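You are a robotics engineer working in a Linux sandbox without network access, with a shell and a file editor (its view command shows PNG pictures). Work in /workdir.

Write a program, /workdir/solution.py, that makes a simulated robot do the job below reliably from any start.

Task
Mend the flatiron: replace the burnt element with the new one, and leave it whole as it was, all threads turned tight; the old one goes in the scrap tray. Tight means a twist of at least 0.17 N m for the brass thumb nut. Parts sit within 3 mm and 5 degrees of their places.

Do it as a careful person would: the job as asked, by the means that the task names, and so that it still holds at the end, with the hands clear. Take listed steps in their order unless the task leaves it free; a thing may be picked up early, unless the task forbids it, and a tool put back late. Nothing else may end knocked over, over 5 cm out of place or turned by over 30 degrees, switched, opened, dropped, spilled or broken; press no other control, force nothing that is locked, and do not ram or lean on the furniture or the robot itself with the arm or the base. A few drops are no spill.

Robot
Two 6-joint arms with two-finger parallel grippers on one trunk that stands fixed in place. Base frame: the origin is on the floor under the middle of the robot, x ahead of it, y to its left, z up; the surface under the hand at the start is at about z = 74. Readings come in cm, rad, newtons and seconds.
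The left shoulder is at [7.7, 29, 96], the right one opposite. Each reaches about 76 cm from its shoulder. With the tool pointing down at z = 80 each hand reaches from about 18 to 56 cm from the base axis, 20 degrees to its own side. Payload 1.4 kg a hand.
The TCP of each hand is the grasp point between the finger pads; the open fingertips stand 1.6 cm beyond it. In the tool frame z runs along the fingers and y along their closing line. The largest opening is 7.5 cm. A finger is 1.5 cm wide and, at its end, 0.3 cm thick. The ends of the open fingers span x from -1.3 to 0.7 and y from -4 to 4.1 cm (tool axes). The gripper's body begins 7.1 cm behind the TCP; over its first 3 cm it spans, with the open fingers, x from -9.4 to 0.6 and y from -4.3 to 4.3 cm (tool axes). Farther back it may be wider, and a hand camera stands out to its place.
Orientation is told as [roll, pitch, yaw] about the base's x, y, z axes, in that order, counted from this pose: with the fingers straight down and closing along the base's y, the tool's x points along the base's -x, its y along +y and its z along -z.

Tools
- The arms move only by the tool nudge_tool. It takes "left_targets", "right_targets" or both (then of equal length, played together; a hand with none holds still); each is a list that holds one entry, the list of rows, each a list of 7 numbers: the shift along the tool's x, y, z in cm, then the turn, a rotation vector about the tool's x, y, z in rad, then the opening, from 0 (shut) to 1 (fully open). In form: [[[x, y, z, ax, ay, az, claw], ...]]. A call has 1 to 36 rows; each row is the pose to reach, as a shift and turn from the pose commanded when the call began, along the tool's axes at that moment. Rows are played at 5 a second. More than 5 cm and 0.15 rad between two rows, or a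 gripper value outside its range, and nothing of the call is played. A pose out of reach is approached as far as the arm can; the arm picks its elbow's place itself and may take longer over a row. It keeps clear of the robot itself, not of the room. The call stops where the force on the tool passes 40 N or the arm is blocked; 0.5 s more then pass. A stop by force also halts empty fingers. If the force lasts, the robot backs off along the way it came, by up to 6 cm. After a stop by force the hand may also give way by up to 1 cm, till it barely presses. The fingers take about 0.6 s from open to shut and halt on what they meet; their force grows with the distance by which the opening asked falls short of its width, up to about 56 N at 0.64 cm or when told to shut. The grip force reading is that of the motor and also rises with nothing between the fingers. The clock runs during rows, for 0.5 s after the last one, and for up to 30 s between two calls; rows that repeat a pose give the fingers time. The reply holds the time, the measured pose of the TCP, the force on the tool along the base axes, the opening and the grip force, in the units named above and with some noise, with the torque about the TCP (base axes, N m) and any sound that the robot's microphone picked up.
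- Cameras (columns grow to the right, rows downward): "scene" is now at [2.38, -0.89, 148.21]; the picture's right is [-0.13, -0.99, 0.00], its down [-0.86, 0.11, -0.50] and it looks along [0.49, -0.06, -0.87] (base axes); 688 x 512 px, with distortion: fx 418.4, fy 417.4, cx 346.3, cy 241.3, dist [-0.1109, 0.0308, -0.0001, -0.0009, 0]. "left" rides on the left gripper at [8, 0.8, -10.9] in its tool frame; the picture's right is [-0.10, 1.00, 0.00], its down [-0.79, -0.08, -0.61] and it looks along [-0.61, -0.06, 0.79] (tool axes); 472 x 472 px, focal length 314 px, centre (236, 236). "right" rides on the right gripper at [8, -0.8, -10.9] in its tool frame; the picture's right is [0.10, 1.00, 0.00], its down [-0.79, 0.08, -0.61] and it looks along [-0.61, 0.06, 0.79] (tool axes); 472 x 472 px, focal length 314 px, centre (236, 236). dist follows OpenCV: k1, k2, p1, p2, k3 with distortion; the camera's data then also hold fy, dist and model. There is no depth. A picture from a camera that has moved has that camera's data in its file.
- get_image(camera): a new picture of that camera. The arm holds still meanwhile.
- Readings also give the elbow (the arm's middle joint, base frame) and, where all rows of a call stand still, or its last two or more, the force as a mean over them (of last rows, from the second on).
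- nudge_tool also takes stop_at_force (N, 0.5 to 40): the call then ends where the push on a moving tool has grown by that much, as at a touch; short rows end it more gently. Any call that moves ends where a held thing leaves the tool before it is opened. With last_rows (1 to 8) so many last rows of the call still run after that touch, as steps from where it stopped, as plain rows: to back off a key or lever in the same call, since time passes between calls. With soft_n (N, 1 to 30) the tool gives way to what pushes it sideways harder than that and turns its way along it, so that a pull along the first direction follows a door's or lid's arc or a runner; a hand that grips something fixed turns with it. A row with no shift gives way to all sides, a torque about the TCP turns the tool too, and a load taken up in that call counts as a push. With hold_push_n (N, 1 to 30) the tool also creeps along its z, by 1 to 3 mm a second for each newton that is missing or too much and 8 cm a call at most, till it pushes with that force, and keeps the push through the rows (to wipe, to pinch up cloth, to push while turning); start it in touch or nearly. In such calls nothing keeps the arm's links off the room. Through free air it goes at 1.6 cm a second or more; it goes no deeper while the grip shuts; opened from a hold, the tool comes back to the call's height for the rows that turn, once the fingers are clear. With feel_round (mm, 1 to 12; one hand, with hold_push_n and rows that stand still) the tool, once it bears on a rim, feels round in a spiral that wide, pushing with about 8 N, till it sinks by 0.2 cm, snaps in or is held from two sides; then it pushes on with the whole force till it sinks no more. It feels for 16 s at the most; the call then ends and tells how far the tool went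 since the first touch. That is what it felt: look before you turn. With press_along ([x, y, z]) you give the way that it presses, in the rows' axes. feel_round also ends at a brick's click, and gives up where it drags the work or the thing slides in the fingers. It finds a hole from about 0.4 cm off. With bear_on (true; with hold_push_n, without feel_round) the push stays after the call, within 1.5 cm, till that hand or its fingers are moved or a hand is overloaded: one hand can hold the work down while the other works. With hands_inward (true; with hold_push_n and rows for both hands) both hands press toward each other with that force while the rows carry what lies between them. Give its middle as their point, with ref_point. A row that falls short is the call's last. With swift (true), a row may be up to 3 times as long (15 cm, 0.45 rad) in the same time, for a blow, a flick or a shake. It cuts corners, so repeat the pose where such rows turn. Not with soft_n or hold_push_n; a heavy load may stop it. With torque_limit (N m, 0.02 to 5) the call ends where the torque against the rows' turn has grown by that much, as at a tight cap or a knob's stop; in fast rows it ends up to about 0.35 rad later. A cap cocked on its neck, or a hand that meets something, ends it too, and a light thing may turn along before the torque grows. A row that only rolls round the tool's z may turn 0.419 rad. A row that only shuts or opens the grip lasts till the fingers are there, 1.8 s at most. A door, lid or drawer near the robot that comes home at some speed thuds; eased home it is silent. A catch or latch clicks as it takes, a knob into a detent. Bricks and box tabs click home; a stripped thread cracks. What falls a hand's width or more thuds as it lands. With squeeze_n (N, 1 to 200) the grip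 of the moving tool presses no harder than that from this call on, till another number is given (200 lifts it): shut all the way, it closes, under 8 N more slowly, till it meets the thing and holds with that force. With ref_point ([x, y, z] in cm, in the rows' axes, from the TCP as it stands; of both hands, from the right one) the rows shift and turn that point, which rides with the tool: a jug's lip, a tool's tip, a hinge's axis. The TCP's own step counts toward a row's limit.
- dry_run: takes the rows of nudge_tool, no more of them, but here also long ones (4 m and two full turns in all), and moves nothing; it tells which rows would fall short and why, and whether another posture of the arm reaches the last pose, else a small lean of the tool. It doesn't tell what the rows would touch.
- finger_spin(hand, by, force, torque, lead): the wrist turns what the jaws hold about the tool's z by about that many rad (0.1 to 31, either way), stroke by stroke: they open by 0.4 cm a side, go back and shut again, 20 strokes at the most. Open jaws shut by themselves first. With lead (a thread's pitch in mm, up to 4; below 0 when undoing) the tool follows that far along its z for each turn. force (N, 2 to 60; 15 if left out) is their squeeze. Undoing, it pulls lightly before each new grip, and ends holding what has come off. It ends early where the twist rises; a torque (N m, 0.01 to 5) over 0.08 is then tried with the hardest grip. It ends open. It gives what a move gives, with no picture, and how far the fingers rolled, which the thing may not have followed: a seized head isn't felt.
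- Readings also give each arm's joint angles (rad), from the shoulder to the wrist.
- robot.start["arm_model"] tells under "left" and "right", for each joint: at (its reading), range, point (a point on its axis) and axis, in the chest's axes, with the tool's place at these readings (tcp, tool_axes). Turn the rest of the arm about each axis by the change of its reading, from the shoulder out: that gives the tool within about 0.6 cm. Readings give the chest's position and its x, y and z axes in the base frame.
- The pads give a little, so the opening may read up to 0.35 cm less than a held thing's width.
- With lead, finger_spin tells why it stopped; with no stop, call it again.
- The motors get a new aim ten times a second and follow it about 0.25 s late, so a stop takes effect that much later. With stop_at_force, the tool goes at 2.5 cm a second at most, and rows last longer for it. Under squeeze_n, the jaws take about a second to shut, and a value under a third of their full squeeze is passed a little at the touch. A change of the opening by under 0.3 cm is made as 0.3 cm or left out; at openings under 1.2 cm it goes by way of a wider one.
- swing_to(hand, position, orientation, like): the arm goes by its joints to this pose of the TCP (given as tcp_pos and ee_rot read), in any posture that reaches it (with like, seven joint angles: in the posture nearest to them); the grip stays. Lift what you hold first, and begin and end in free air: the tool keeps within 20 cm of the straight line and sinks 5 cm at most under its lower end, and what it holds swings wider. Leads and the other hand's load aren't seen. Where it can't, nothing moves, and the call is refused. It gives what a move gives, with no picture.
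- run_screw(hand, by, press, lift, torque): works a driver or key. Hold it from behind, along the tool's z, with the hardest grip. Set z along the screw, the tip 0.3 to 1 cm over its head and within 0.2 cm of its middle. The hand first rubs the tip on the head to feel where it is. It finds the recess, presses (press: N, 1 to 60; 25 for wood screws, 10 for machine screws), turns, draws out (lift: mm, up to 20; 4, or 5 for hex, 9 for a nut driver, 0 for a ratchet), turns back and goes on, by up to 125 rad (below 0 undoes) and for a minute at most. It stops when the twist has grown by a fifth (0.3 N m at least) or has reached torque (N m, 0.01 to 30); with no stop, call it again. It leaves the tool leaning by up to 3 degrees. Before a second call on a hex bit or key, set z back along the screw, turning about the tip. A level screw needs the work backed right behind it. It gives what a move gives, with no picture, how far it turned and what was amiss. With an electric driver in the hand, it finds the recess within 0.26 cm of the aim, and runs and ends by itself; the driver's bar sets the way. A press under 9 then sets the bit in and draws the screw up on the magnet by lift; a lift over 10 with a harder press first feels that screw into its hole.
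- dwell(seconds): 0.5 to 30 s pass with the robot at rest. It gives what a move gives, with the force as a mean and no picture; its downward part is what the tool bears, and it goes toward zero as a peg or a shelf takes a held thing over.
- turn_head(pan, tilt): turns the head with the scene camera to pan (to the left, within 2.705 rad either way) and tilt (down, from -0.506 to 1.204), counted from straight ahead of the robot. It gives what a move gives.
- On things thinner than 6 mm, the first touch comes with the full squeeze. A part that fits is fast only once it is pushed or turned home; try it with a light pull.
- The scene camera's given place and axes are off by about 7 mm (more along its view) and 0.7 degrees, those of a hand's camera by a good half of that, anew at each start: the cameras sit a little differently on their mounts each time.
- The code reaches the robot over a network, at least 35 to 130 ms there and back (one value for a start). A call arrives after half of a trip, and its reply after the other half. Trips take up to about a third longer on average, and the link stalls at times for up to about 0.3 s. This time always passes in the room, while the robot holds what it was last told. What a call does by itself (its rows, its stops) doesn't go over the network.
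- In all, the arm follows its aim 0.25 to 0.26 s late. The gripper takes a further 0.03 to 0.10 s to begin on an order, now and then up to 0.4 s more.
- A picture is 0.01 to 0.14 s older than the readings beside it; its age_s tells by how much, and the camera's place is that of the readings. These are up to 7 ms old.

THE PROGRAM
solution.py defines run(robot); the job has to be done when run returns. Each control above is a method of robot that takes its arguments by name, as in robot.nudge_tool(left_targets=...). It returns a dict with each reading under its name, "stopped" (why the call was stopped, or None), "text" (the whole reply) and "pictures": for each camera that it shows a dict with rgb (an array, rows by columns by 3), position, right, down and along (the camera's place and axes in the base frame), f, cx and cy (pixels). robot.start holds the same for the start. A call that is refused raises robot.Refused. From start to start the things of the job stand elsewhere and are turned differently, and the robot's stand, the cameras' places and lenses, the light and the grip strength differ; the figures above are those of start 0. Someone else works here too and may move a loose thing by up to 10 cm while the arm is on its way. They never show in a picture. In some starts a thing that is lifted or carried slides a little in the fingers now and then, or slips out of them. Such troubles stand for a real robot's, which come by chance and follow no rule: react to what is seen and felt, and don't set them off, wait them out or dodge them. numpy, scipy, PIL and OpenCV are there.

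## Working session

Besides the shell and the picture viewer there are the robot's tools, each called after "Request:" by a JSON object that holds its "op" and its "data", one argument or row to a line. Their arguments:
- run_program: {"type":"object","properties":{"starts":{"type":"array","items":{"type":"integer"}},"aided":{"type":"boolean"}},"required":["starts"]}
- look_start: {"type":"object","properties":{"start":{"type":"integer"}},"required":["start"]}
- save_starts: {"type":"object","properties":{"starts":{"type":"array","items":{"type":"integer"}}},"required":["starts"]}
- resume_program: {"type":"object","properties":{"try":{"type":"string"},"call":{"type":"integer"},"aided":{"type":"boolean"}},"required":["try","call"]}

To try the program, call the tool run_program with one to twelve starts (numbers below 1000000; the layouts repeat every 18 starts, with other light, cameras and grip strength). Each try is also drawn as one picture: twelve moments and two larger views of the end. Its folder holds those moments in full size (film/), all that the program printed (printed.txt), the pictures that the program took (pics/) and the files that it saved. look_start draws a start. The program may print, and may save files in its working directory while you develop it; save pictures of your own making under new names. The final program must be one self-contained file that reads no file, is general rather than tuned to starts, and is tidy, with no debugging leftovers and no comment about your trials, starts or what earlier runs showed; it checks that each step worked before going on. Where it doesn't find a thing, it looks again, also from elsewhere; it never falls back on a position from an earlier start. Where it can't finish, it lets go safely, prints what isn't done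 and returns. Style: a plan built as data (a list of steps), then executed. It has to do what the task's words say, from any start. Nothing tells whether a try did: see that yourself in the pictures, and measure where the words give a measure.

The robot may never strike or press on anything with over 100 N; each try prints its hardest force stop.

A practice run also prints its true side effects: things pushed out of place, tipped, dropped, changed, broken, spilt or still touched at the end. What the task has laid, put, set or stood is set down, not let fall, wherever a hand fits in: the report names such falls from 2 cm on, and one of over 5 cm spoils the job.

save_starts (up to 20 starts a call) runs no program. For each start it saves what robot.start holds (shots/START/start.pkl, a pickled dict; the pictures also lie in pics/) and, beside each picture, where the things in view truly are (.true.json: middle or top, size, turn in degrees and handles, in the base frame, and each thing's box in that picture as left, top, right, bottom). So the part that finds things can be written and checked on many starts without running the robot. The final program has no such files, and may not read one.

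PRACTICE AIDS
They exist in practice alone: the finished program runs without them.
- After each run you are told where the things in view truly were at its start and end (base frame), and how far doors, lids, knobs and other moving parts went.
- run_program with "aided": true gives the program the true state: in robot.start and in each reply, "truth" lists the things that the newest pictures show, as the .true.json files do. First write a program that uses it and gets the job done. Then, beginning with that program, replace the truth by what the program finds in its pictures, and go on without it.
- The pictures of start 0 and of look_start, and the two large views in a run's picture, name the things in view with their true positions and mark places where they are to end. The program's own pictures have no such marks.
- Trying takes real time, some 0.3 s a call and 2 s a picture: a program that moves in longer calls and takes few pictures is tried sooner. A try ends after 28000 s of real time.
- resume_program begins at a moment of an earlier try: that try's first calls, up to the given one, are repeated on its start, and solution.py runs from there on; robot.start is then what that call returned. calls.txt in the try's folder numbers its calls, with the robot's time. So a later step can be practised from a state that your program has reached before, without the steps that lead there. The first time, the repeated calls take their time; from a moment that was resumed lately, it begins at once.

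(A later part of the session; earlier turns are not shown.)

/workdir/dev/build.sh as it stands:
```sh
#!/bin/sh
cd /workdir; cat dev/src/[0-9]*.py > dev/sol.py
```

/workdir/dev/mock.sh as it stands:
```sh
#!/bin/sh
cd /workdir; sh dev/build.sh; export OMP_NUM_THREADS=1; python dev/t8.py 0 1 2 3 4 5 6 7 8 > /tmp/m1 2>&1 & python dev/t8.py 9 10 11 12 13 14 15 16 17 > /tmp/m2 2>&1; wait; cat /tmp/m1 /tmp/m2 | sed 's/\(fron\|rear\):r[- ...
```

```bash
cd /workdir; ls runs | tail -25; sed -n 1,60p dev/dbg.py | head -120; grep -n "let_go" runs/026_start125/log.txt | head -5
```

```text
024_start113
024_start114
024_start115
024_start116
024_start117
025_start109
025_start110
025_start113
025_start118
025_start119
025_start120
025_start121
025_start122
025_start123
025_start124
026_start125
026_start126
026_start127
026_start128
026_start129
026_start130
026_start131
026_start132
026_start133
026_start134


# ================= dev layer =================
import pickle, time, base64, traceback, sys
np.set_printoptions(precision=2, suppress=True, linewidth=250)
class D: n=0; t0=time.time(); clock=0; pic=0; truth=[]; f=None; recs=[]; bench=None; step=''
def log(*a):
    if D.f is None: D.f=open('log.txt','w')
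    print(f'{D.n:4d} {D.clock:6.1f}',*a,file=D.f,flush=True)
def pp(T): return f'[{T[0,3]:.2f} {T[1,3]:.2f} {T[2,3]:.2f} y{np.degrees(yaw_of(T)):.1f} t{np.degrees(T[:2,2]).round(1)}]'
def ss(s): return f'{s[:3]}{np.degrees(s[3:]).round(1)}'
def tlog(*names):
    for t in D.truth or []:
        if not names or any(n.split()[-1] in t['name'] for n in names):
            if 'leaflet' not in t['name']: log('      T',t['name'],t.get('centre'),t['yaw'],t.get('tilt'),t.get('foot_top_z'))
class Proxy:
    def __init__(s,r): s.r=r; s.start=r.start; s.Refused=r.Refused
    def __getattr__(s,k):
        def call(**kw):
            D.n+=1; o=getattr(s.r,k)(**kw); D.clock=o.get('clock',D.clock); D.truth=o.get('truth')
            x=[l for l in o['text'].split('\n') if l and not l.startswith(('clock','left','right','chest','head','truth'))]
            if x and k!='get_image': log('   TEXT',x)
            return o
        return call
def overlay(tag,pictures,items):
    ims=[]
    for P in pictures[:3]:
        s=1.5; im=cv2.resize((255*(P.rgb/255)**.7).astype(np.uint8)[...,::-1],None,fx=s,fy=s)
        for shape,T in items:
            p=apply(T,contour(shape,point(inverse(T)@P.eye))[0])
            if len(p):
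                for a in (P.project(p[P.shows(p)])+.5)*s-.5: cv2.circle(im,tuple((a*16).astype(int)),14,(0,255,0),-1,cv2.LINE_AA,4)
        ims.append(im[::-1,::-1] if im.shape[0]==im.shape[1] else im)
    D.pic+=1; nm=f'o{D.n:04d}_{tag.replace(" ","_")}'; cv2.imwrite(nm+'.jpg',np.hstack(ims),[1,80]); return nm
def state(b): return dict(bench={k:(None if k=='lost' else v) for k,v in vars(b).items() if k not in('robot','arms','left','right')},arms={a.name:{k:(tuple(v) if isinstance(v,Hold) else v) for k,v in vars(a).items() if k!='robot'} for a in b.arms},n=D.n)
def wrapf(owner,name):
    def deco(g):
        f=getattr(owner,name) if owner else globals()[name]
        w=lambda *a,**k:g(f,*a,**k)
        setattr(owner,name,w) if owner else globals().__setitem__(name,w)
    return deco
@wrapf(Arm,'follow')
def _(f,a,aims,**k):
    try: f(a,aims,**k)
    finally: log('  ',a.name[0],'/'.join(x.name for x in traceback.extract_stack()[-9:-2] if x.name[0] not in '_<')[-38:],len(aims),pp(a.pose),'lag',ss(step_between(a.aim,a.pose)),'F',a.reply[a.name+'_contact_force'],'tw',a.twist,'g',a.gap,a.reply[a.name+'_gripper_force'])
@wrapf(Arm,'photograph')
def _(f,a):
    P=f(a); P.n=D.n; b=D.bench
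    with open('shots.pkl','ab') as o: pickle.dump(dict(n=D.n,arm=a.name,step=D.step,eye=P.eye,tool=P.tool,gap=a.gap,f=P.focal[0],held=a.held,grasp=a.grasp,places=b.places,carrier=b.carrier,seats=b.seats,truth=D.truth),o)
    return P
@wrapf(None,'fit')
def _(f,*a,**k): o=f(*a,**k); D.recs.append(o); return o
@wrapf(None,'search')
def _(f,*a,**k): o=f(*a,**k); D.scores=[s for s,_ in o]; return o
@wrapf(None,'recognise')
def _(f,b,name,pics,*a,**k):
    D.recs=[]; old=b.places.get(name,np.eye(4)); t=time.process_time(); ok=f(b,name,pics,*a,**k); T=D.recs[-1][0]
    log('SEE',name,ok,pp(T),'d',ss(step_between(old,T)),'score',np.array(D.scores),'share',np.array([r[1] for r in D.recs]),'view',np.array([r[2] for r in D.recs]),f'{time.process_time()-t:.1f}s',overlay('see '+name,pics,[(b.shape(name),T)])); tlog(name); return ok
@wrapf(None,'check_grasp')
def _(f,b,a):
110: 112  169.2    r /bring_iron/carry/move/set_down/let_go 7 [39.20 -25.98 85.47 y-114.3 t[ 5.6 12.3]] lag [-0.09 -0.05 -0.04][-0.1  0.1 -0. ] F [-1.0, 0.0, 0.2] tw -0.04 g 2.55 56.6
111: 113  170.2    r carry/move/set_down/let_go/set_fingers 1 [39.21 -25.98 85.47 y-114.3 t[ 5.6 12.3]] lag [-0.08 -0.05 -0.04][-0.1  0.1 -0. ] F [-0.4, -0.6, 0.0] tw 0.0 g 4.44 0.0
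112: 114  171.2    r carry/move/set_down/let_go/glide/steer 2 [39.15 -25.97 87.19 y-114.3 t[ 5.3 12.3]] lag [-0.13 -0.03 -0.28][-0.2  0.4  0.1] F [0.1, 0.1, 0.5] tw 0.04 g 4.44 0.0
113: 115  172.3    r carry/move/set_down/let_go/glide/steer 3 [39.17 -25.97 89.35 y-114.3 t[ 5.4 12.2]] lag [-0.18 -0.02 -0.31][-0.2  0.6  0.1] F [1.2, 1.0, -0.2] tw 0.02 g 4.44 0.1
114: 116  173.3    r carry/move/set_down/let_go/glide/steer 2 [39.21 -25.86 91.36 y-114.2 t[ 5.6 12.5]] lag [-0.18  0.09 -0.29][0.  0.6 0.3] F [0.8, -0.7, 0.2] tw 0.0 g 4.44 0.1
```

```bash
cd /workdir; sh dev/build.sh; python dev/lint.py; (time sh dev/mock.sh) 2>&1 | tail -25
```

```text
unused local contour eye
unused local hides eye
unused attr left
undefined set() lines 1857
0 889 633 arr 7s 2 2.0 [296, 752, 921, 164] iron [ 26.4 -17.3] -81 sole:r3.1/-0.12 burn:l0.0/0.58 sole:r3.1/-0.24
1 929 652 arr 5s 1 2.5 [300, 863, 905, 122] iron [ 30.2 -29.5] -118 sole:r3.1/0.0 burn:r0.0/0.33999999999999997 burn:l1.6/0.0 sole:r3.1/0.0
2 916 634 arr 6s 1 2.1 [297, 757, 926, 161] iron [ 26.7 -39.1] -129 sole:r3.1/-0.12 burn:l1.6/-0.6 sole:r3.1/-0.12
3 936 651 arr 6s 1 2.1 [268, 865, 1051, 147] iron [ 33.8 -19.1] -109 sole:r3.1/-0.12 burn:r3.1/-0.01999999999999999 burn:l0.0/-0.01999999999999999 sole:r3.1/-0.12
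4 910 632 arr 5s 1 2.5 [300, 821, 1046, 206] iron [ 28.3 -35.4] -108 sole:r0.0/0.12 burn:l1.6/-0.12 sole:r0.0/0.12
5 940 653 arr 29s 16 1.7 [181, 891, 1090, 111] iron [ 36.8 -23.7] -116 sole:r3.1/0.0 burn:r3.1/-0.5 burn:l1.6/-0.36 sole:r3.1/0.0
6 936 652 arr 8s 3 2.1 [300, 922, 971, 144] iron [ 33.  -25.4] -98 sole:r0.0/0.0 burn:r0.0/-0.01999999999999999 burn:l0.0/-0.01999999999999999 sole:r3.1/0.0
7 919 649 arr 24s 16 1.6 [153, 907, 1078, 158] iron [ 37.3 -26.7] -119 sole:r3.1/-0.24 new :r3.1/0.33999999999999997 burn:l1.6/-0.36 sole:r3.1/-0.24
8 916 634 arr 10s 7 2.4 [256, 771, 1001, 230] iron [ 27.7 -18.9] -99 sole:r3.1/-0.48 burn:l-1.6/-0.12 sole:l0.0/-0.48
9 897 631 arr 7s 2 2.3 [293, 773, 862, 155] iron [ 26.7 -22.5] -88 sole:r3.1/0.0 burn:r0.0/-0.26 sole:r3.1/0.0
10 910 631 arr 7s 2 2.2 [300, 684, 786, 154] iron [ 26.9 -38.5] -141 sole:r3.1/0.0 burn:l0.0/0.1 sole:r3.1/-0.12
11 921 652 arr 5s 1 2.5 [300, 766, 823, 111] iron [ 27.2 -29. ] -119 sole:r3.1/0.0 burn:r1.6/0.12 burn:l0.0/-0.01999999999999999 sole:r3.1/0.0
12 896 633 arr 6s 1 2.2 [287, 833, 1047, 135] iron [ 29.6 -28.6] -90 sole:r3.1/-0.12 burn:l1.6/0.0 sole:r3.1/-0.12
13 919 651 arr 6s 1 2.5 [286, 820, 934, 130] iron [ 26.8 -25.5] -111 sole:r3.1/0.0 burn:r0.0/-0.01999999999999999 burn:l1.6/0.0 sole:r3.1/0.0
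14 936 656 arr 26s 16 1.4 [158, 564, 772, 91] iron [ 26. -23.] -118 sole:r3.1/-0.24 burn:r3.1/-0.5 burn:r0.0/-0.74 sole:r3.1/-0.24
15 902 633 arr 7s 2 2.1 [286, 839, 1052, 204] iron [ 29.7 -30.7] -106 sole:r3.1/-0.36 burn:l0.0/-0.01999999999999999 sole:r3.1/-0.36
16 907 630 arr 6s 1 2.5 [288, 870, 908, 153] iron [ 30.8 -31.8] -115 sole:r3.1/0.0 burn:r-1.6/-0.48 sole:r3.1/0.0
17 957 674 arr 23s 16 0.9 [63, 855, 1131, 112] iron [ 39.6 -23.6] -116 sole:r3.1/-0.12 new :r1.6/-0.48 burn:l1.6/-0.48 sole:r3.1/-0.12

real	2m44.754s
user	5m5.194s
sys	0m3.245s
```

```bash
cd /workdir; grep -h "let_go/set_fingers" runs/02[56]_start*/log.txt | awk '{print int($(NF-1)*10+0.5)/10}' | sort -n | uniq -c; sh dev/build.sh; cp dev/sol.py solution.py; cp -r dev/src dev/src_027; tail -12 solution.py; grep -c . solution.py
```

```text
     10 3.4
      1 3.7
     69 3.8
      2 3.9
     10 4.2
     23 4.3
     51 4.4
     14 4.5
     73 5
     38 5.6
     36 6.2
            print(f"Couldn't {title}: {trouble}.")
    return False


def run(robot):
    bench = Bench(robot)
    for number, step in enumerate(PLAN):
        if not carry_out(bench, *step):
            carry_out(bench, "let go safely", give_up)
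            print("Not done: " + "; ".join(title for title, *_ in PLAN[number:]) + ".")
            return
    print("The iron is mended.")
1494
```

Request:
{"op": "run_program", "data": {
  "starts": [135,136,137,138,139,140,141,142,143,144]
}}

```text
start 135: the program ran to its end; ended at 1155 s after 918 calls; force stops 0; side effects: none; picture: runs/027_start135/film.png
truly, at the start (base frame, cm): soleplate middle [40.5, -9.9, 80.9], turned -89.0 degrees; new element middle [46.7, -46.4, 76.6], turned -87.0 degrees; chrome cover middle [40.5, -9.9, 78.0], turned -89.0 degrees; red heat knob middle [40.5, -9.0, 80.9], turned -89.0 degrees; black iron handle middle [40.5, -8.7, 82.9], turned -89.0 degrees; brass thumb nut middle [40.4, -4.3, 86.3], turned -89.0 degrees; brass thumb nut middle [40.6, -13.7, 86.3], turned -89.0 degrees; scrap top [42.7, 12.8, 75.3], turned -87.0 degrees; iron repair board middle [35.2, -16.6, 74.8], turned -87.0 degrees; scrap tray middle [42.7, 12.8, 76.3], turned -87.0 degrees; iron leaflet middle [60.9, -15.4, 87.3], turned -87.0 degrees
truly, at the end (base frame, cm): soleplate middle [40.4, -9.4, 80.9], turned -89.0 degrees; chrome cover middle [40.4, -9.4, 78.0], turned -89.0 degrees; red heat knob middle [40.4, -8.4, 80.9], turned -89.0 degrees; black iron handle middle [40.4, -8.3, 82.9], turned -89.0 degrees; brass thumb nut middle [40.3, -3.8, 86.3], turned -73.0 degrees; brass thumb nut middle [40.4, -13.2, 86.3], turned -63.0 degrees; burnt element middle [43.0, 12.5, 76.2], turned -87.0 degrees; scrap top [42.7, 12.8, 75.3], turned -87.0 degrees; iron repair board middle [35.2, -16.6, 74.8], turned -87.0 degrees; scrap tray middle [42.7, 12.8, 76.3], turned -87.0 degrees
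The iron is mended.

start 136: the program ran to its end; ended at 72 s after 34 calls; force stops 0; side effects: none; picture: runs/027_start136/film.png
truly, at the start (base frame, cm): soleplate middle [39.9, -13.1, 80.9], turned -82.0 degrees; new element middle [43.5, -48.7, 76.6], turned -90.0 degrees; chrome cover middle [39.9, -13.1, 78.0], turned -82.0 degrees; red heat knob middle [39.8, -12.2, 80.9], turned -82.0 degrees; black iron handle middle [39.7, -12.0, 82.9], turned -82.0 degrees; brass thumb nut middle [39.1, -7.6, 86.3], turned -82.0 degrees; brass thumb nut middle [40.4, -16.9, 86.3], turned -82.0 degrees; scrap top [42.4, 10.6, 75.3], turned -90.0 degrees; iron repair board middle [33.4, -18.4, 74.8], turned -90.0 degrees; scrap tray middle [42.4, 10.6, 76.3], turned -90.0 degrees; iron leaflet middle [59.1, -18.4, 87.3], turned -90.0 degrees
truly, at the end (base frame, cm): soleplate middle [39.9, -13.1, 80.9], turned -82.0 degrees; new element middle [43.5, -48.7, 76.6], turned -90.0 degrees; chrome cover middle [39.9, -13.1, 78.0], turned -82.0 degrees; red heat knob middle [39.8, -12.2, 80.9], turned -82.0 degrees; black iron handle middle [39.7, -12.0, 82.9], turned -82.0 degrees; brass thumb nut middle [39.1, -7.6, 86.3], turned -82.0 degrees; brass thumb nut middle [40.4, -16.9, 86.3], turned -82.0 degrees; scrap top [42.4, 10.6, 75.3], turned -90.0 degrees; iron repair board middle [33.4, -18.4, 74.8], turned -90.0 degrees; scrap tray middle [42.4, 10.6, 76.3], turned -90.0 degrees; iron leaflet middle [59.1, -18.4, 87.3], turned -90.0 degrees
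Couldn't find the things: the new element is not to be seen.
Couldn't find the things: the new element is not to be seen.
Couldn't find the things: the new element is not to be seen.
Couldn't find the things: the new element is not to be seen.
Couldn't find the things: the new element is not to be seen.
Couldn't find the things: the new element is not to be seen.
Couldn't find the things: the new element is not to be seen.
Couldn't find the things: the new element is not to be seen.
Not done: find the things; calibrate the arms; measure the things; share out the board; bring the iron within reach; undo the front nut; undo the rear nut; take off the handle; take off the knob; take off the cover; take off the plate; take off the burnt element; put on the new element; free the plate; put on the plate; put on the thermostat; put on the cover; put on the knob; put on the handle; tighten the front nut; tighten the rear nut; scrap the burnt element; put the iron back; inspect the iron; draw the hands back.

start 137: the program ran to its end; ended at 1115 s after 871 calls; force stops 0; side effects: none; picture: runs/027_start137/film.png
truly, at the start (base frame, cm): soleplate middle [35.6, -12.3, 80.9], turned -72.0 degrees; new element middle [47.9, -47.3, 76.6], turned -85.0 degrees; chrome cover middle [35.6, -12.3, 78.0], turned -72.0 degrees; red heat knob middle [35.3, -11.4, 80.9], turned -72.0 degrees; black iron handle middle [35.2, -11.1, 82.9], turned -72.0 degrees; brass thumb nut middle [33.9, -6.9, 86.3], turned -72.0 degrees; brass thumb nut middle [36.7, -15.9, 86.3], turned -72.0 degrees; scrap top [41.6, 11.7, 75.3], turned -85.0 degrees; iron repair board middle [35.2, -18.0, 74.8], turned -85.0 degrees; scrap tray middle [41.6, 11.7, 76.3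], turned -85.0 degrees; iron leaflet middle [60.9, -15.7, 87.3], turned -85.0 degrees
truly, at the end (base frame, cm): soleplate middle [35.4, -12.1, 80.9], turned -72.0 degrees; chrome cover middle [35.3, -12.0, 78.0], turned -72.0 degrees; red heat knob middle [35.1, -11.2, 80.9], turned -72.0 degrees; black iron handle middle [35.0, -10.9, 82.9], turned -72.0 degrees; brass thumb nut middle [33.7, -6.8, 86.3], turned -70.0 degrees; brass thumb nut middle [36.6, -15.7, 86.3], turned -45.0 degrees; burnt element middle [41.8, 11.5, 76.2], turned -85.0 degrees; scrap top [41.6, 11.7, 75.3], turned -85.0 degrees; iron repair board middle [35.2, -18.0, 74.8], turned -85.0 degrees; scrap tray middle [41.6, 11.7, 76.3], turned -85.0 degrees
The iron is mended.

start 138: the program ran to its end; ended at 1185 s after 902 calls; force stops 0; side effects: none; picture: runs/027_start138/film.png
truly, at the start (base frame, cm): soleplate middle [37.7, -0.8, 80.9], turned -77.0 degrees; new element middle [50.7, -36.4, 76.6], turned -88.0 degrees; chrome cover middle [37.7, -0.8, 78.0], turned -77.0 degrees; red heat knob middle [37.5, 0.1, 80.9], turned -77.0 degrees; black iron handle middle [37.4, 0.3, 82.9], turned -77.0 degrees; brass thumb nut middle [36.4, 4.6, 86.3], turned -77.0 degrees; brass thumb nut middle [38.5, -4.5, 86.3], turned -77.0 degrees; scrap top [47.3, 22.8, 75.3], turned -88.0 degrees; iron repair board middle [39.5, -6.5, 74.8], turned -88.0 degrees; scrap tray middle [47.3, 22.8, 76.3], turned -88.0 degrees; iron leaflet middle [65.2, -5.5, 87.3], turned -88.0 degrees
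truly, at the end (base frame, cm): soleplate middle [37.3, -0.4, 80.9], turned -77.0 degrees; chrome cover middle [37.4, -0.5, 78.0], turned -77.0 degrees; red heat knob middle [37.1, 0.5, 80.9], turned -77.0 degrees; black iron handle middle [37.1, 0.7, 82.9], turned -77.0 degrees; brass thumb nut middle [36.0, 5.0, 86.3], turned -68.0 degrees; brass thumb nut middle [38.2, -4.1, 86.3], turned -49.0 degrees; burnt element middle [47.6, 22.8, 76.2], turned -88.0 degrees; scrap top [47.3, 22.8, 75.3], turned -88.0 degrees; scrap tray middle [47.3, 22.8, 76.3], turned -88.0 degrees; iron repair board middle [39.5, -6.5, 74.8], turned -88.0 degrees
The iron is mended.

start 139: the program ran to its end; ended at 1141 s after 872 calls; force stops 0; side effects: none; picture: runs/027_start139/film.png
truly, at the start (base frame, cm): soleplate middle [38.3, -8.5, 80.9], turned -104.0 degrees; new element middle [46.8, -44.3, 76.6], turned -91.0 degrees; chrome cover middle [38.3, -8.5, 78.0], turned -104.0 degrees; red heat knob middle [38.5, -7.6, 80.9], turned -104.0 degrees; black iron handle middle [38.6, -7.4, 82.9], turned -104.0 degrees; brass thumb nut middle [39.7, -3.1, 86.3], turned -104.0 degrees; brass thumb nut middle [37.4, -12.2, 86.3], turned -104.0 degrees; scrap top [47.2, 15.0, 75.3], turned -91.0 degrees; iron repair board middle [37.5, -13.8, 74.8], turned -91.0 degrees; scrap tray middle [47.2, 15.0, 76.3], turned -91.0 degrees; iron leaflet middle [63.2, -14.4, 87.3], turned -91.0 degrees
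truly, at the end (base frame, cm): soleplate middle [38.3, -8.2, 80.9], turned -103.0 degrees; chrome cover middle [38.3, -8.3, 78.0], turned -104.0 degrees; red heat knob middle [38.5, -7.2, 80.9], turned -104.0 degrees; black iron handle middle [38.6, -7.1, 82.9], turned -104.0 degrees; brass thumb nut middle [39.6, -2.8, 86.3], turned -83.0 degrees; brass thumb nut middle [37.5, -11.9, 86.3], turned -64.0 degrees; burnt element middle [47.3, 14.8, 76.2], turned -92.0 degrees; scrap top [47.2, 15.0, 75.3], turned -91.0 degrees; iron repair board middle [37.5, -13.8, 74.8], turned -91.0 degrees; scrap tray middle [47.2, 15.0, 76.3], turned -91.0 degrees
The iron is mended.

start 140: the program ran to its end; ended at 1194 s after 905 calls; force stops 0; side effects: none; picture: runs/027_start140/film.png
truly, at the start (base frame, cm): soleplate middle [42.7, -3.7, 80.9], turned -140.0 degrees; new element middle [26.8, -38.0, 76.6], turned -138.0 degrees; chrome cover middle [42.7, -3.7, 78.0], turned -140.0 degrees; red heat knob middle [43.4, -3.1, 80.9], turned -140.0 degrees; black iron handle middle [43.6, -2.9, 82.9], turned -140.0 degrees; brass thumb nut middle [47.0, 0.0, 86.3], turned -140.0 degrees; brass thumb nut middle [39.8, -6.1, 86.3], turned -140.0 degrees; scrap top [70.3, 2.2, 75.3], turned -138.0 degrees; iron repair board middle [42.7, -10.4, 74.8], turned -138.0 degrees; iron leaflet middle [59.8, -29.5, 87.3], turned -138.0 degrees
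truly, at the end (base frame, cm): soleplate middle [42.7, -3.9, 80.9], turned -140.0 degrees; chrome cover middle [42.6, -3.9, 78.0], turned -140.0 degrees; red heat knob middle [43.4, -3.4, 80.9], turned -140.0 degrees; black iron handle middle [43.6, -3.2, 82.9], turned -140.0 degrees; brass thumb nut middle [47.1, -0.3, 86.3], turned -142.0 degrees; brass thumb nut middle [39.9, -6.3, 86.3], turned -115.0 degrees; burnt element middle [71.2, 1.3, 76.2], turned 43.0 degrees; scrap top [70.3, 2.2, 75.3], turned -138.0 degrees; iron leaflet middle [59.8, -29.5, 87.3], turned -138.0 degrees; iron repair board middle [42.7, -10.4, 74.8], turned -138.0 degrees
The iron is mended.

start 141: the program ran to its end; ended at 1116 s after 868 calls; force stops 0; side effects: none; picture: runs/027_start141/film.png
truly, at the start (base frame, cm): soleplate middle [46.3, -3.3, 80.9], turned -101.0 degrees; new element middle [50.0, -39.1, 76.6], turned -95.0 degrees; chrome cover middle [46.3, -3.3, 78.0], turned -101.0 degrees; red heat knob middle [46.5, -2.4, 80.9], turned -101.0 degrees; black iron handle middle [46.6, -2.1, 82.9], turned -101.0 degrees; brass thumb nut middle [47.5, 2.2, 86.3], turned -101.0 degrees; brass thumb nut middle [45.6, -7.0, 86.3], turned -101.0 degrees; scrap top [54.1, 20.1, 75.3], turned -95.0 degrees; iron repair board middle [42.6, -8.0, 74.8], turned -95.0 degrees; scrap tray middle [54.1, 20.1, 76.3], turned -95.0 degrees
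truly, at the end (base frame, cm): soleplate middle [46.2, -3.3, 80.9], turned -101.0 degrees; chrome cover middle [46.3, -3.3, 78.0], turned -101.0 degrees; red heat knob middle [46.5, -2.3, 80.9], turned -101.0 degrees; black iron handle middle [46.5, -2.2, 82.9], turned -101.0 degrees; brass thumb nut middle [47.3, 2.2, 86.3], turned -107.0 degrees; brass thumb nut middle [45.5, -7.0, 86.3], turned -106.0 degrees; burnt element middle [54.1, 20.1, 76.2], turned -95.0 degrees; scrap top [54.1, 20.1, 75.3], turned -95.0 degrees; scrap tray middle [54.1, 20.1, 76.3], turned -95.0 degrees; iron repair board middle [42.6, -8.0, 74.8], turned -95.0 degrees
The iron is mended.

start 142: the program ran to its end; ended at 1194 s after 947 calls; force stops 0; side effects: none; picture: runs/027_start142/film.png
truly, at the start (base frame, cm): soleplate middle [35.4, -7.0, 80.9], turned -89.0 degrees; new element middle [51.1, -48.0, 76.6], turned -89.0 degrees; chrome cover middle [35.4, -7.0, 78.0], turned -89.0 degrees; red heat knob middle [35.4, -6.1, 80.9], turned -89.0 degrees; black iron handle middle [35.4, -5.8, 82.9], turned -89.0 degrees; brass thumb nut middle [35.3, -1.4, 86.3], turned -89.0 degrees; brass thumb nut middle [35.5, -10.8, 86.3], turned -89.0 degrees; scrap top [48.7, 11.3, 75.3], turned -89.0 degrees; iron repair board middle [40.4, -17.9, 74.8], turned -89.0 degrees; scrap tray middle [48.7, 11.3, 76.3], turned -89.0 degrees; iron leaflet middle [66.1, -17.3, 87.3], turned -89.0 degrees
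truly, at the end (base frame, cm): soleplate middle [35.4, -6.7, 80.9], turned -89.0 degrees; chrome cover middle [35.5, -6.6, 78.0], turned -89.0 degrees; red heat knob middle [35.5, -5.7, 80.9], turned -88.0 degrees; black iron handle middle [35.5, -5.5, 82.9], turned -89.0 degrees; brass thumb nut middle [35.3, -1.1, 86.3], turned -94.0 degrees; brass thumb nut middle [35.5, -10.5, 86.3], turned -72.0 degrees; burnt element middle [48.9, 11.1, 76.2], turned -89.0 degrees; scrap top [48.7, 11.3, 75.3], turned -89.0 degrees; iron repair board middle [40.4, -17.9, 74.8], turned -89.0 degrees; scrap tray middle [48.7, 11.3, 76.3], turned -89.0 degrees
Couldn't put on the cover: the cover has been moved.
The iron is mended.

start 143: the program ran to its end; ended at 1702 s after 1372 calls; force stops 0; side effects: none; picture: runs/027_start143/film.png
truly, at the start (base frame, cm): soleplate middle [48.0, -12.2, 80.9], turned -81.0 degrees; new element middle [61.1, -47.6, 76.6], turned -91.0 degrees; chrome cover middle [48.0, -12.2, 78.0], turned -81.0 degrees; red heat knob middle [47.9, -11.2, 80.9], turned -81.0 degrees; black iron handle middle [47.8, -11.0, 82.9], turned -81.0 degrees; brass thumb nut middle [47.2, -6.6, 86.3], turned -81.0 degrees; brass thumb nut middle [48.6, -15.9, 86.3], turned -81.0 degrees; scrap top [61.5, 11.7, 75.3], turned -91.0 degrees; iron repair board middle [51.8, -17.1, 74.8], turned -91.0 degrees; scrap tray middle [61.5, 11.7, 76.3], turned -91.0 degrees
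truly, at the end (base frame, cm): soleplate middle [48.0, -12.0, 80.9], turned -81.0 degrees; chrome cover middle [48.1, -11.9, 78.0], turned -81.0 degrees; red heat knob middle [47.9, -11.0, 80.9], turned -81.0 degrees; black iron handle middle [47.8, -10.9, 82.9], turned -81.0 degrees; brass thumb nut middle [48.6, -15.8, 86.3], turned -86.0 degrees; brass thumb nut middle [47.2, -6.5, 86.3], turned -8.0 degrees; burnt element middle [61.8, 11.4, 76.2], turned -91.0 degrees; scrap top [61.5, 11.7, 75.3], turned -91.0 degrees; iron repair board middle [51.8, -17.1, 74.8], turned -91.0 degrees
Couldn't undo the rear nut: the right arm was stopped: stopped in row 11 (right hand): the held thing left the tool; the commanded pose is now the measured one.
Couldn't undo the rear nut: the rear nut is not to be seen.
Couldn't undo the rear nut: the rear nut is not to be seen.
Couldn't undo the rear nut: the rear nut is not to be seen.
Couldn't undo the rear nut: the rear nut is not to be seen.
Couldn't undo the rear nut: the rear nut is not to be seen.
Couldn't put on the new element: the new element has been moved.
Couldn't put on the new element: the new element has been moved.
Couldn't put on the new element: the right arm was stopped: stopped in row 2 (right hand): the held thing left the tool; the commanded pose is now the measured one.
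Couldn't put on the plate: the right arm was stopped: stopped in row 5 (right hand): the held thing left the tool; the commanded pose is now the measured one.
Couldn't tighten the front nut: the front nut has been moved.
The iron is mended.

start 144: the program ran to its end; ended at 1167 s after 893 calls; force stops 0; side effects: none; picture: runs/027_start144/film.png
truly, at the start (base frame, cm): soleplate middle [40.8, -5.1, 80.9], turned -92.0 degrees; new element middle [43.9, -39.2, 76.6], turned -91.0 degrees; chrome cover middle [40.8, -5.1, 78.0], turned -92.0 degrees; red heat knob middle [40.8, -4.1, 80.9], turned -92.0 degrees; black iron handle middle [40.8, -3.9, 82.9], turned -92.0 degrees; brass thumb nut middle [40.9, 0.6, 86.3], turned -92.0 degrees; brass thumb nut middle [40.7, -8.8, 86.3], turned -92.0 degrees; scrap top [43.5, 20.1, 75.3], turned -91.0 degrees; iron repair board middle [34.2, -8.8, 74.8], turned -91.0 degrees; scrap tray middle [43.5, 20.1, 76.3], turned -91.0 degrees; iron leaflet middle [59.9, -9.1, 87.3], turned -91.0 degrees
truly, at the end (base frame, cm): soleplate middle [40.6, -4.9, 80.9], turned -92.0 degrees; chrome cover middle [40.7, -4.8, 78.0], turned -92.0 degrees; red heat knob middle [40.5, -4.0, 80.9], turned -91.0 degrees; black iron handle middle [40.7, -3.7, 82.9], turned -92.0 degrees; brass thumb nut middle [40.8, 0.7, 86.3], turned -95.0 degrees; brass thumb nut middle [40.5, -8.7, 86.3], turned -80.0 degrees; burnt element middle [43.6, 20.3, 76.2], turned -91.0 degrees; scrap top [43.5, 20.1, 75.3], turned -91.0 degrees; scrap tray middle [43.5, 20.1, 76.3], turned -91.0 degrees; iron repair board middle [34.2, -8.8, 74.8], turned -91.0 degrees
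The iron is mended.
```

```bash
cd /workdir; ls runs/027_start136 runs/027_start136/pics; cat runs/027_start136/calls.txt | cut -c1-120 | head -40; sed -n 193,300p dev/src/60_looking.py
```

```text
runs/027_start136:
calls.txt
film
film.png
pics
printed.txt
solution.py

runs/027_start136/pics:
000_left.json
000_left.png
000_right.json
000_right.png
000_scene.json
000_scene.png
006_scene.json
006_scene.png
011_scene.json
011_scene.png
016_scene.json
016_scene.png
021_scene.json
021_scene.png
026_scene.json
026_scene.png
031_scene.json
031_scene.png
036_scene.json
036_scene.png
041_scene.json
041_scene.png
1 0.8 s swing_to
2 2.9 s nudge_tool
3 3.7 s swing_to
4 6.4 s nudge_tool
5 6.5 s get_image
6 21.6 s turn_head
7 22.5 s swing_to
8 23.3 s swing_to
9 23.3 s get_image
10 29.1 s turn_head
11 29.9 s swing_to
12 30.6 s swing_to
13 30.7 s get_image
14 36.3 s turn_head
15 37.1 s swing_to
16 37.9 s swing_to
17 37.9 s get_image
18 43.4 s turn_head
19 44.2 s swing_to
20 45.0 s swing_to
21 45.0 s get_image
22 50.5 s turn_head
23 51.3 s swing_to
24 52.1 s swing_to
25 52.1 s get_image
26 58.1 s turn_head
27 58.8 s swing_to
28 59.6 s swing_to
29 59.7 s get_image
30 65.2 s turn_head
31 65.9 s swing_to
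32 66.7 s swing_to
33 66.7 s get_image
34 71.9 s turn_head
    locate(bench, arm, name)


# ------------------------------------------------------------------------------------ survey

def find_things(bench):
    """Find the board and what lies on it with the head's camera."""
    picture, guess = overview(bench), flat(42, -10, FLOOR, -np.pi / 2)
    for name, height, radius, turn in [("board", 0, 30, np.pi / 2), ("soleplate", 0, 42, np.pi),
                                       ("tray", 0, 45, np.pi / 2), ("new element", STICK_HEIGHT, 45, np.pi)]:
        ranges = [(bench.places[name], 4, 0.1)] if name in bench.places else []
        if not any(recognise(bench, name, [picture], *extent, LYING, level(middle, FLOOR + height))
                   for middle, *extent in [*ranges, (guess, radius, turn)]):
            pan, tilt = bench.robot.start["head pan, tilt"] + bench.random.uniform(-0.15, 0.15, 2)
            bench.robot.turn_head(pan=float(pan), tilt=float(tilt))
            raise Trouble(f"the {name} is not to be seen")
        guess = bench.places["board"] = level(bench.places["board"], FLOOR)
    bench.places["sticks"] = level(bench.places["new element"], FLOOR)


def clear_view(bench):
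    for arm in bench.arms:
        arm.reset_aim()
        arm.swing([arm.rest])


def tour(bench, arm, count=12):
    """Pictures of the leaflet and the iron from postures that differ as much as they can."""
    tools = sightings(bench, arm, point(bench.places["board"], 0, 12, 2), 7)
    tools = tools[arm.hull(tools)[..., 2].min(1) > FLOOR + STUD_TOP + 4.5]
    joints, chosen, pictures, slips = arm.joints(tools), [0], [], []
    while len(chosen) < count:
        chosen.append(np.linalg.norm((joints[:, None] - joints[chosen]) / joints.std(0), axis=2).min(1).argmax())
    while chosen:
        chosen.sort(key=lambda k: -np.abs(joints[k] - arm.joints(arm.aim)).max())
        arm.swing([tools[chosen.pop()]])
        pictures.append(arm.snapshot())
        slips.append(step_between(np.eye(4), inverse(arm.reading) @ pictures[-1].given @ inverse(arm.given_mount)))
    arm.swing([arm.rest])
    usual = pose(*np.median(slips, axis=0).reshape(2, 3))
    arm.given_mount = usual @ arm.given_mount
    for picture in pictures:
        picture.tool = picture.tool @ inverse(usual)
    return pictures


def calibrate_arms(bench):
    scene, pictures = overview(bench), {arm: tour(bench, arm) for arm in bench.arms}
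    for arm in bench.arms:
        arm.mount = mount_from_fingers(arm, pictures[arm])
    bench.scene_error = calibrate(scene, pictures)


def measure_things(bench):
    """The iron stands level on the board, so it tells how the calibrated frame has to be set straight."""
    locate(bench, bench.right, "soleplate")
    bench.home = level(bench.places["soleplate"], FLOOR)
    shift = bench.home @ inverse(bench.places["soleplate"])
    bench.levelling = shift @ bench.levelling
    for arm in bench.arms:
        arm.shift(shift)
    find_things(bench)
    bench.places["soleplate"] = bench.home
    locate(bench, bench.right, "new element")
```

```bash
cd /workdir; cat dev/src/30_vision.py
```

```text
# ------------------------------------------------------------------------------------ vision

class Picture:
    """A camera's picture with the camera's pose; `free` marks what the gripper doesn't hide."""

    def __init__(self, data, eye=None):
        self.rgb = cv2.GaussianBlur(np.asarray(data["rgb"], np.float32), (0, 0), 0.6)
        self.focal = vec(data["f"], data.get("fy", data["f"]))
        self.centre = vec(data["cx"], data["cy"]) - 0.5
        self.dist = data.get("dist", np.zeros(5))
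        self.given = self.given_pose(data)
        self.eye = self.given if eye is None else eye
        self.free = np.pad(np.ones(np.array(self.rgb.shape[:2]) - 6, np.uint8), 3)

    @staticmethod
    def given_pose(data):
        axes = np.array([data["right"], data["down"], data["along"]]).T
        return pose(data["position"], Rotation.from_matrix(axes).as_rotvec())

    def project(self, points):
        local = (points - self.eye[:3, 3]) @ self.eye[:3, :3]
        x, y = np.moveaxis(local[..., :2] / np.maximum(local[..., 2:], 0.5), -1, 0)
        k1, k2, p1, p2, k3 = self.dist
        r2 = np.minimum(x * x + y * y, 2)
        radial = 1 + r2 * (k1 + r2 * (k2 + r2 * k3))
        bent = [x * radial + 2 * p1 * x * y + p2 * (r2 + 2 * x * x),
                y * radial + 2 * p2 * x * y + p1 * (r2 + 2 * y * y)]
        return np.stack(bent, -1) * self.focal + self.centre

    def blank(self, points):
        """Leave out the part of the picture that the hull of these points covers."""
        hull = cv2.convexHull(self.project(points).round().astype(np.int32))
        cv2.fillConvexPoly(self.free, hull, 0)
        cv2.polylines(self.free, [hull], True, 0, 5)

    def sample(self, pixels, image=None):
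        grid = np.array(pixels, np.float32, ndmin=3)
        values = cv2.remap(self.rgb if image is None else image, grid, None, cv2.INTER_LINEAR,
                           borderMode=cv2.BORDER_REPLICATE)
        return values if np.ndim(pixels) == 3 else values[0]

    def shows(self, points):
        return self.sample(self.project(points), self.free) > 0

    def brightness(self):
        return np.median(self.rgb.max(-1)[self.free > 0])

    def nearest_edges(self, points, tangents, reach):
        """Seek an edge across each tangent: its pixel, its normal and its clearness from 0 to 1."""
        pixels = self.project(points)
        along = unit(self.project(points + 0.01 * tangents) - pixels)
        across = along[:, ::-1] * [1, -1]
        offsets = np.arange(-np.ceil(reach) - 1.5, np.ceil(reach) + 1.6, 0.5)
        line = pixels[:, None] + offsets[:, None] * across[:, None]
        colour = sum(self.sample(line + k * along[:, None]) for k in (-1, 0, 1)) / 3
        slope = np.linalg.norm(colour[:, 2:] - colour[:, :-2], axis=2)
        contrast = (slope / (colour[:, 1:-1].mean(2) + 40))[:, 1:-1]
        before, here, after = slope[:, :-2], slope[:, 1:-1], slope[:, 2:]
        offsets = offsets[2:-2]
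        merit = ((here >= before) & (here > after)) * contrast / (contrast + 0.3)
        best = np.arange(len(points)), np.argmax(merit * np.exp(-(offsets / reach) ** 2), axis=1)
        finer = 0.25 * (after - before)[best] / np.maximum((2 * here - before - after)[best], 1e-6)
        clear = (merit[best] > 0) * np.clip((contrast[best] - 0.025) / 0.06, 0, 1)
        return pixels + (offsets[best[1]] + np.clip(finer, -0.5, 0.5))[:, None] * across, across, clear


def shade_map(rgb, shade, usual):
    """How well colours suit a shade, from 0 to 1; `usual` is the picture's middle brightness."""
    bright = rgb.max(-1) / usual
    vivid = (rgb.max(-1) - rgb.min(-1)) / (rgb.max(-1) + 8)
    red = (0.6 - (rgb[..., 1] + 5) / (rgb[..., 0] + 5)) / 0.1
    grey = (0.36 - vivid) / 0.1
    terms = {"red": [red], "brass": [(vivid - 0.55) / 0.12, 1.5 - red], "grey": [grey], "dark": [(0.6 - bright) / 0.2],
             "slate": [grey, (1 - bright) / 0.2], "dull": [(0.9 - bright) / 0.2, 1 - red],
             "wood": [(vivid - 0.25) / 0.1, 1 - red, (bright - 0.6) / 0.3]}[shade]
    return np.clip(np.min(terms, axis=0), 0, 1)


def plan_view(picture, middle, half, cell):
    """A level plane as seen from above: its colours, and its edges as complex numbers at twice their angle."""
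    x, y = np.meshgrid(*[np.arange(-half, half + 1) * cell] * 2)
    points = middle + np.stack([x, y, 0 * x], -1)
    pixels_per_cell = picture.focal[0] * cell / np.linalg.norm(middle - picture.eye[:3, 3])
    rgb = picture.sample(picture.project(points), cv2.GaussianBlur(picture.rgb, (0, 0), 0.45 * pixels_per_cell))
    free = cv2.erode(picture.shows(points).astype(np.uint8), np.ones((3, 3), np.uint8))
    slope = (cv2.Sobel(rgb, -1, 1, 0) + 1j * cv2.Sobel(rgb, -1, 0, 1)) / 4
    edges = (slope ** 2).sum(-1) / (rgb.mean(-1) + 40) ** 2
    return rgb, (free * edges / (np.abs(edges) + 0.02)).astype(np.complex64), free


def search(shape, guess, picture, radius, turn):
    """The likeliest poses of a shape within a radius and a turn of a guess, with scores up to 1."""
    size = max(np.linalg.norm(prism.outline, axis=1).max() for prism in shape)
    cell = max(size / 45, 0.08, np.linalg.norm(guess[:3, 3] - picture.eye[:3, 3]) / picture.focal[0])
    shifts, margin = int(radius / cell) + 1, int(size / cell) + 2
    view = functools.cache(lambda z: plan_view(picture, guess[:3, 3] + [0, 0, z], shifts + margin, cell))
    shades = functools.cache(lambda z, shade: shade_map(view(z)[0], shade, picture.brightness()) * view(z)[2])

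    def window(image, spot):
        column, row = np.round(spot[:2] / cell).astype(int) + margin
        return image[row:row + 2 * shifts + 1, column:column + 2 * shifts + 1]

    found = []
    for yaw in yaw_of(guess) + np.linspace(-turn, turn, 2 * int(np.ceil(turn * size / cell / 1.5)) + 1):
        eye, turned = point(inverse(flat(*guess[:3, 3], yaw)) @ picture.eye), flat(yaw=yaw)
        points, tangents = contour(shape, eye)
        chosen = np.flatnonzero(tangents[:, 2] == 0)[::1 + len(points) // 130]
        outline = sum(window(view(spot[2])[1], spot) * -complex(x, -y) ** 2
                      for spot, (x, y, _) in zip(apply(turned, points[chosen]), apply(turned, tangents[chosen])))
        faces = [window(shades(prism.top, prism.shade), spot) for prism in shape if prism.shade
                 for spot in apply(turned, prism.face()[~hidden(shape, prism.face(), eye)])]
        score = 0.7 * outline.real / len(chosen) + 0.3 * sum(faces) / max(len(faces), 1)
        for _ in range(3):
            row, column = np.unravel_index(score.argmax(), score.shape)
            place = guess[:3, 3] + cell * vec(column - shifts, row - shifts, 0)
            found.append((score[row, column], flat(*place, yaw)))
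            score[max(row - 4, 0):row + 5, max(column - 4, 0):column + 5] = -1
    best = []
    for score, T in sorted(found, key=lambda entry: -entry[0]):
        if all(np.linalg.norm(step_between(T, other) * np.repeat([1, size], 3)) > 4 * cell for _, other in best):
            best.append((score, T))
        if len(best) == 3:
            break
    return best


def fit(shape, guess, pictures, spread, reaches=(6, 4, 3, 2, 2, 1.5), start=None):
    """Draw a shape onto the edges in pictures; `spread` is how far each freedom may be off the guess.

    Gives the pose, the share of the edge points in view that lie on an edge, and the share in view.
    """
    T = guess if start is None else start
    prior = 1 / np.array(spread, float) ** 2
    for reach in reaches:
        slopes, misses, clear, in_view = [], [], [], []
        for picture in pictures:
            points, tangents = contour(shape, point(inverse(T) @ picture.eye))
            shown = picture.shows(apply(T, points))
            in_view.extend(shown)
            if shown.any():
                points, tangents = points[shown], tangents[shown]
                edges, across, clearness = picture.nearest_edges(apply(T, points), tangents @ T[:3, :3].T, reach)
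                moved = picture.project(apply(T @ pose(*np.split(1e-4 * np.eye(7, 6), 2, axis=1)), points))
                miss = ((edges - moved) * across).sum(-1)
                slopes.append((miss[6] - miss[:6]).T / 1e-4)
                misses.append(miss[6])
                clear.append(clearness)
        if not misses:
            return T, 0., 0.
        J, miss, clear = np.vstack(slopes), np.concatenate(misses), np.concatenate(clear)
        off, step = step_between(np.eye(4), inverse(guess) @ T), np.zeros(6)
        for scale in (0.6, 0.4, 0.3):
            weight = clear / (1 + ((miss - J @ step) / (scale * reach)) ** 2)
            step = np.linalg.solve(J.T * weight @ J + np.diag(prior), J.T @ (weight * miss) - prior * off)
        T = T @ pose(step[:3], step[3:])
    return T, np.mean(clear * (np.abs(miss - J @ step) < 1.2)), np.mean(in_view)
```

```bash
cd /workdir; python -c "
import cv2,numpy as np
a=[cv2.imread(f'runs/027_start136/pics/{n:03d}_scene.png') for n in (6,11,16,21)]
cv2.imwrite('/tmp/a.png',np.vstack([np.hstack(a[:2]),np.hstack(a[2:])]))"; cat dev/ld.py; sed -n 1,95p dev/src/25_parts.py
```

```text
# load a saved state into a Bench (offline)
import sys,pickle; sys.path.insert(0,'/workdir/dev')
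import sol; from sol import *
np.set_printoptions(precision=2,suppress=True,linewidth=200)
class R:
    class Refused(Exception): pass
def upgrade(b):
    if 'thermostat' not in b.seats: b.attach('thermostat','plate')
    return b
def load(run,k):
    r=R(); r.start=pickle.load(open(f'/workdir/runs/{run}/start.pkl','rb')); st=pickle.load(open(f'/workdir/runs/{run}/state{k}.pkl','rb'))
    b=Bench(r); vars(b).update(st['bench'])
    upgrade(b)
    for a in b.arms: vars(a).update(st['arms'][a.name]); a.hold=a.hold and Hold(*a.hold)
    return b
import glob,json
from moved import shots
def pic(run,s):
    f=[s['file']]
    d=dict(rgb=cv2.imread(f[0])[...,::-1],f=s['f'],cx=236,cy=236,position=[0,0,0],right=[1,0,0],down=[0,1,0],along=[0,0,1])
    class A: mount=inverse(s['tool'])@s['eye']; gap=s['gap']; pose=s['tool']
    P=Arm.develop(A,d); P.raw=d['rgb']; return P
def crop(P,items,size=400,pad=1.25,gamma=.7,label='',dots=True):
    pts=[]
    for shape,T in items:
        p=apply(T,contour(shape,point(inverse(T)@P.eye))[0]); pts.append(P.project(p[P.shows(p)]))
    a=np.vstack(pts); c=(a.min(0)+a.max(0))/2; s=size/((a.max(0)-a.min(0)).max()*pad)
    M=np.array([[-s,0,size/2+s*c[0]],[0,-s,size/2+s*c[1]]]); im=cv2.warpAffine((255*(P.raw/255)**gamma).astype(np.uint8)[...,::-1].copy(),M,(size,size),flags=cv2.INTER_CUBIC)
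    for q,col in zip(pts if dots else [],[(0,255,0),(255,0,255),(255,255,0)]):
        for u in q@M[:,:2].T+M[:,2]: cv2.circle(im,tuple((u*16).astype(int)),22,col,-1,cv2.LINE_AA,4)
    cv2.putText(im,str(label),(3,14),0,.5,(0,255,255)); return im
def sheet(ims,cols,f='/workdir/view/m.png'):
    ims=ims+[ims[0]*0]*(-len(ims)%cols); cv2.imwrite(f,np.vstack([np.hstack(ims[i:i+cols]) for i in range(0,len(ims),cols)]))
def bench_of(s):
    b=Bench.__new__(Bench); b.places,b.carrier,b.seats=dict(s['places']),dict(s['carrier']),dict(s['seats']); return upgrade(b)


# ------------------------------------------------------------------------------------- parts

FRONT_STUD, REAR_STUD, SHAFT, BLOCK = 3.7, -5.7, -1.0, -8.2
STUDS, STUD_TOP, THREAD, PITCH = (FRONT_STUD, REAR_STUD), 12.0, 0.6, 0.1


def stud_holes(z, radius=0.38):
    return [Prism(disc(x, 0, radius), z, z) for x in STUDS]


def element_shape(shade, edges="far foot"):
    sheet = boat((-9.48, -7.59, -4.48, -1.21, 2.01, 4.96, 7.42, 9.13), (4.17, 4.46, 4.56, 4.36, 3.73, 2.66, 1.29, 0.02))
    return [Prism(sheet, 0, 0.3, edges, shade), Prism(slab(BLOCK, 0, 1.67, 3.3, 0.2), 0.3, 1.75, "far near"),
            *(Prism(disc(BLOCK, y, 0.33), 1.75, 1.95, "far near") for y in (-0.9, 0.9)), *stud_holes(0.3, 0.35)]


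SOLE = boat((-10.21, -7.7, -4.39, -1.18, 2.06, 4.99, 7.75, 10.2), (4.81, 5.23, 5.32, 5.11, 4.48, 3.45, 1.95, 0.06))
PLATE = boat((-7.0, -4.48, -1.2, 1.98, 4.95, 7.45, 8.96), (4.39, 4.49, 4.28, 3.68, 2.57, 1.18, 0.02))
COVER = boat((-10.23, -9.99, -7.59, -4.45, -1.2, 2.09, 4.99, 7.76, 10.14),
             (4.6, 4.87, 5.24, 5.33, 5.13, 4.49, 3.45, 1.99, 0.15))
NUT = [Prism(disc(0, 0, 1.16), 1.45, 1.62, "far near", "brass"), Prism(disc(0, 0, 0.33), 1.62, 1.62),
       Prism(disc(0, 0, 1.2), 0.48, 1.45, "foot sides"), Prism(disc(0, 0, 0.65), 0, 0.48, "foot")]
SHAPES = {
    "board": [Prism(slab(0, 0, 82, 32), -0.9, 0, "far near", "wood")],
    "tray": [Prism(slab(0, 0, 21.5, 12.5, 0.75), 0, 2.65, "far near", "red")],
    "soleplate": [Prism(SOLE, 0, 0.8, "far near", "grey"),
                  *(Prism(disc(x, 0, 0.29), 0.8, 11.9, "sides") for x in STUDS),
                  *(Prism(disc(x, 0, 0.2), 11.9, STUD_TOP, "far near") for x in STUDS)],
    "burnt element": element_shape("dull"),
    "new element": element_shape("grey"),
    "plate": [Prism(PLATE, 0, 0.8, "far foot", "slate"), Prism(slab(SHAFT, 0, 3.55, 3.55), 0.8, 1.6, "foot"),
              *stud_holes(0.8)],
    "thermostat": [Prism(disc(0, 0, 1.0), 1.4, 1.7, "far foot", "brass"), Prism(disc(0, 0, 0.38), 1.7, 4.3, ""),
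                   Prism(slab(0, 0, 2.8, 2.8), 0, 1.4, "far near")],
    "cover": [Prism(COVER, 0, 3.41, "far near", "grey"), Prism(slab(-1.07, 0, 12.96, 4.6, 1.5), 3.41, 4.6, "far near"),
              *stud_holes(4.6), Prism(disc(SHAFT, 0, 0.55), 4.6, 4.6)],
    "knob": [Prism(disc(0, 0, 1.98), 0.07, 1.19, "far foot", "red"), Prism(disc(0, 0, 0.46), 1.19, 1.19)],
    "handle": [Prism(slab(-1.25, 0, 13.48, 2.56, 1.27), 3.38, 4.94, "far foot", "dark"),
               *(Prism(disc(x, 0, 1.13), 0, 3.38, "foot sides") for x in STUDS), *stud_holes(5.2, 0.59)],
    "front nut": NUT,
    "rear nut": NUT,
}
SEATS = {"burnt element": flat(z=0.8), "new element": flat(z=0.8), "plate": flat(z=1.1), "cover": flat(z=0.8),
         "thermostat": flat(SHAFT, z=1.9), "knob": flat(SHAFT, z=5.4), "handle": flat(z=5.4),
         "front nut": flat(FRONT_STUD, z=10.6), "rear nut": flat(REAR_STUD, z=10.6)}
UNDER_PLATE, IN_PLATE = (inverse(SEATS["plate"]) @ SEATS[name] for name in ("burnt element", "thermostat"))

# How far above its seat a part meets the studs, the shaft or the pocket, and its weight in N.
ENTRY = {"burnt element": 11.2, "new element": 11.2, "plate": 10.9, "thermostat": 0.8, "cover": 8.0, "knob": 0.8,
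         "handle": 6.6, "front nut": 1.4, "rear nut": 1.4}
WEIGHT = {"soleplate": 5., "burnt element": 0.5, "new element": 0.5, "plate": 3.7, "thermostat": 0.3, "cover": 1.8,
          "knob": 0.1, "handle": 0.7, "front nut": 0.2, "rear nut": 0.2}

# The room that a loose thing takes up; that of the board is the leaflet behind it.
ROUGH = boat((-10.2, 2, 10.2), (5.3, 5.0, 0.7))
BULK = {
    "robot": [Prism(slab(-10, 0, 50, 90), 0, 90), Prism(slab(-12.5, 0, 50, 74), 90, 200)],
    "board": [Prism(slab(0, 27 + 0.58 * low, 42, 21), 0, high)
              for low, high in itertools.pairwise((0, 3, 7, 10, 14, 18, 27))],
    "sticks": [Prism(slab(-2.3, 0, 12, 10), 0, 0.8)],
    "tray": SHAPES["tray"],
    "soleplate": [Prism(ROUGH, 0, 4.6), Prism(slab(-1.2, 0, 13.6, 4), 4.6, 12.6)],
    "burnt element": [Prism(ROUGH * 0.92, 0, 2)],
    "new element": [Prism(ROUGH * 0.92, 0, 2)],
    "plate": [Prism(ROUGH * [1.02, 0.9], -0.3, 2), Prism(slab(SHAFT, 0, 4, 4), 2, 5.1)],
    "thermostat": [Prism(slab(0, 0, 3.5, 3.5), 0, 4.3)],
    "cover": [Prism(ROUGH, 0, 4.6)],
    "knob": [Prism(slab(0, 0, 4.5, 4.5), 0, 1.3)],
    "handle": [Prism(slab(-1.25, 0, 13.5, 4.5), 0, 5.2)],
    "front nut": [Prism(slab(0, 0, 3.5, 3.5), 0, 1.6)],
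    "rear nut": [Prism(slab(0, 0, 3.5, 3.5), 0, 1.6)],
}
FLOOR, STICK_HEIGHT, TRAY_FLOOR = 74.9, 0.8, 0.35

NUTS = ("front nut", "rear nut")
ROUND = ("knob", *NUTS)
SMALL = ("thermostat", *ROUND)
NARROW = ("handle", *SMALL)

# A nut that has fallen stands upright, leans, stands on its rim or lies on its head.
NUT_LIES = np.array([pose((0, 0, height), (0, tilt, 0)) @ flat(z=-1.05)
                     for tilt, height in ((0, 1.05), (0.7, 1.2), (np.pi / 2, 1.2), (np.pi, 0.57))])


class Hold(collections.namedtuple("Hold", "spot yaw pitch width opening")):
    """A way to grip a part: where the pads touch, how the hand is turned, and the fingers' gaps."""

    @property
    def tool(self):
        return downward(*self.spot, self.yaw, self.pitch) @ pose((0, 0, -1.0))


# The first hold of a part is the one that keeps the hand clear of the studs.
```

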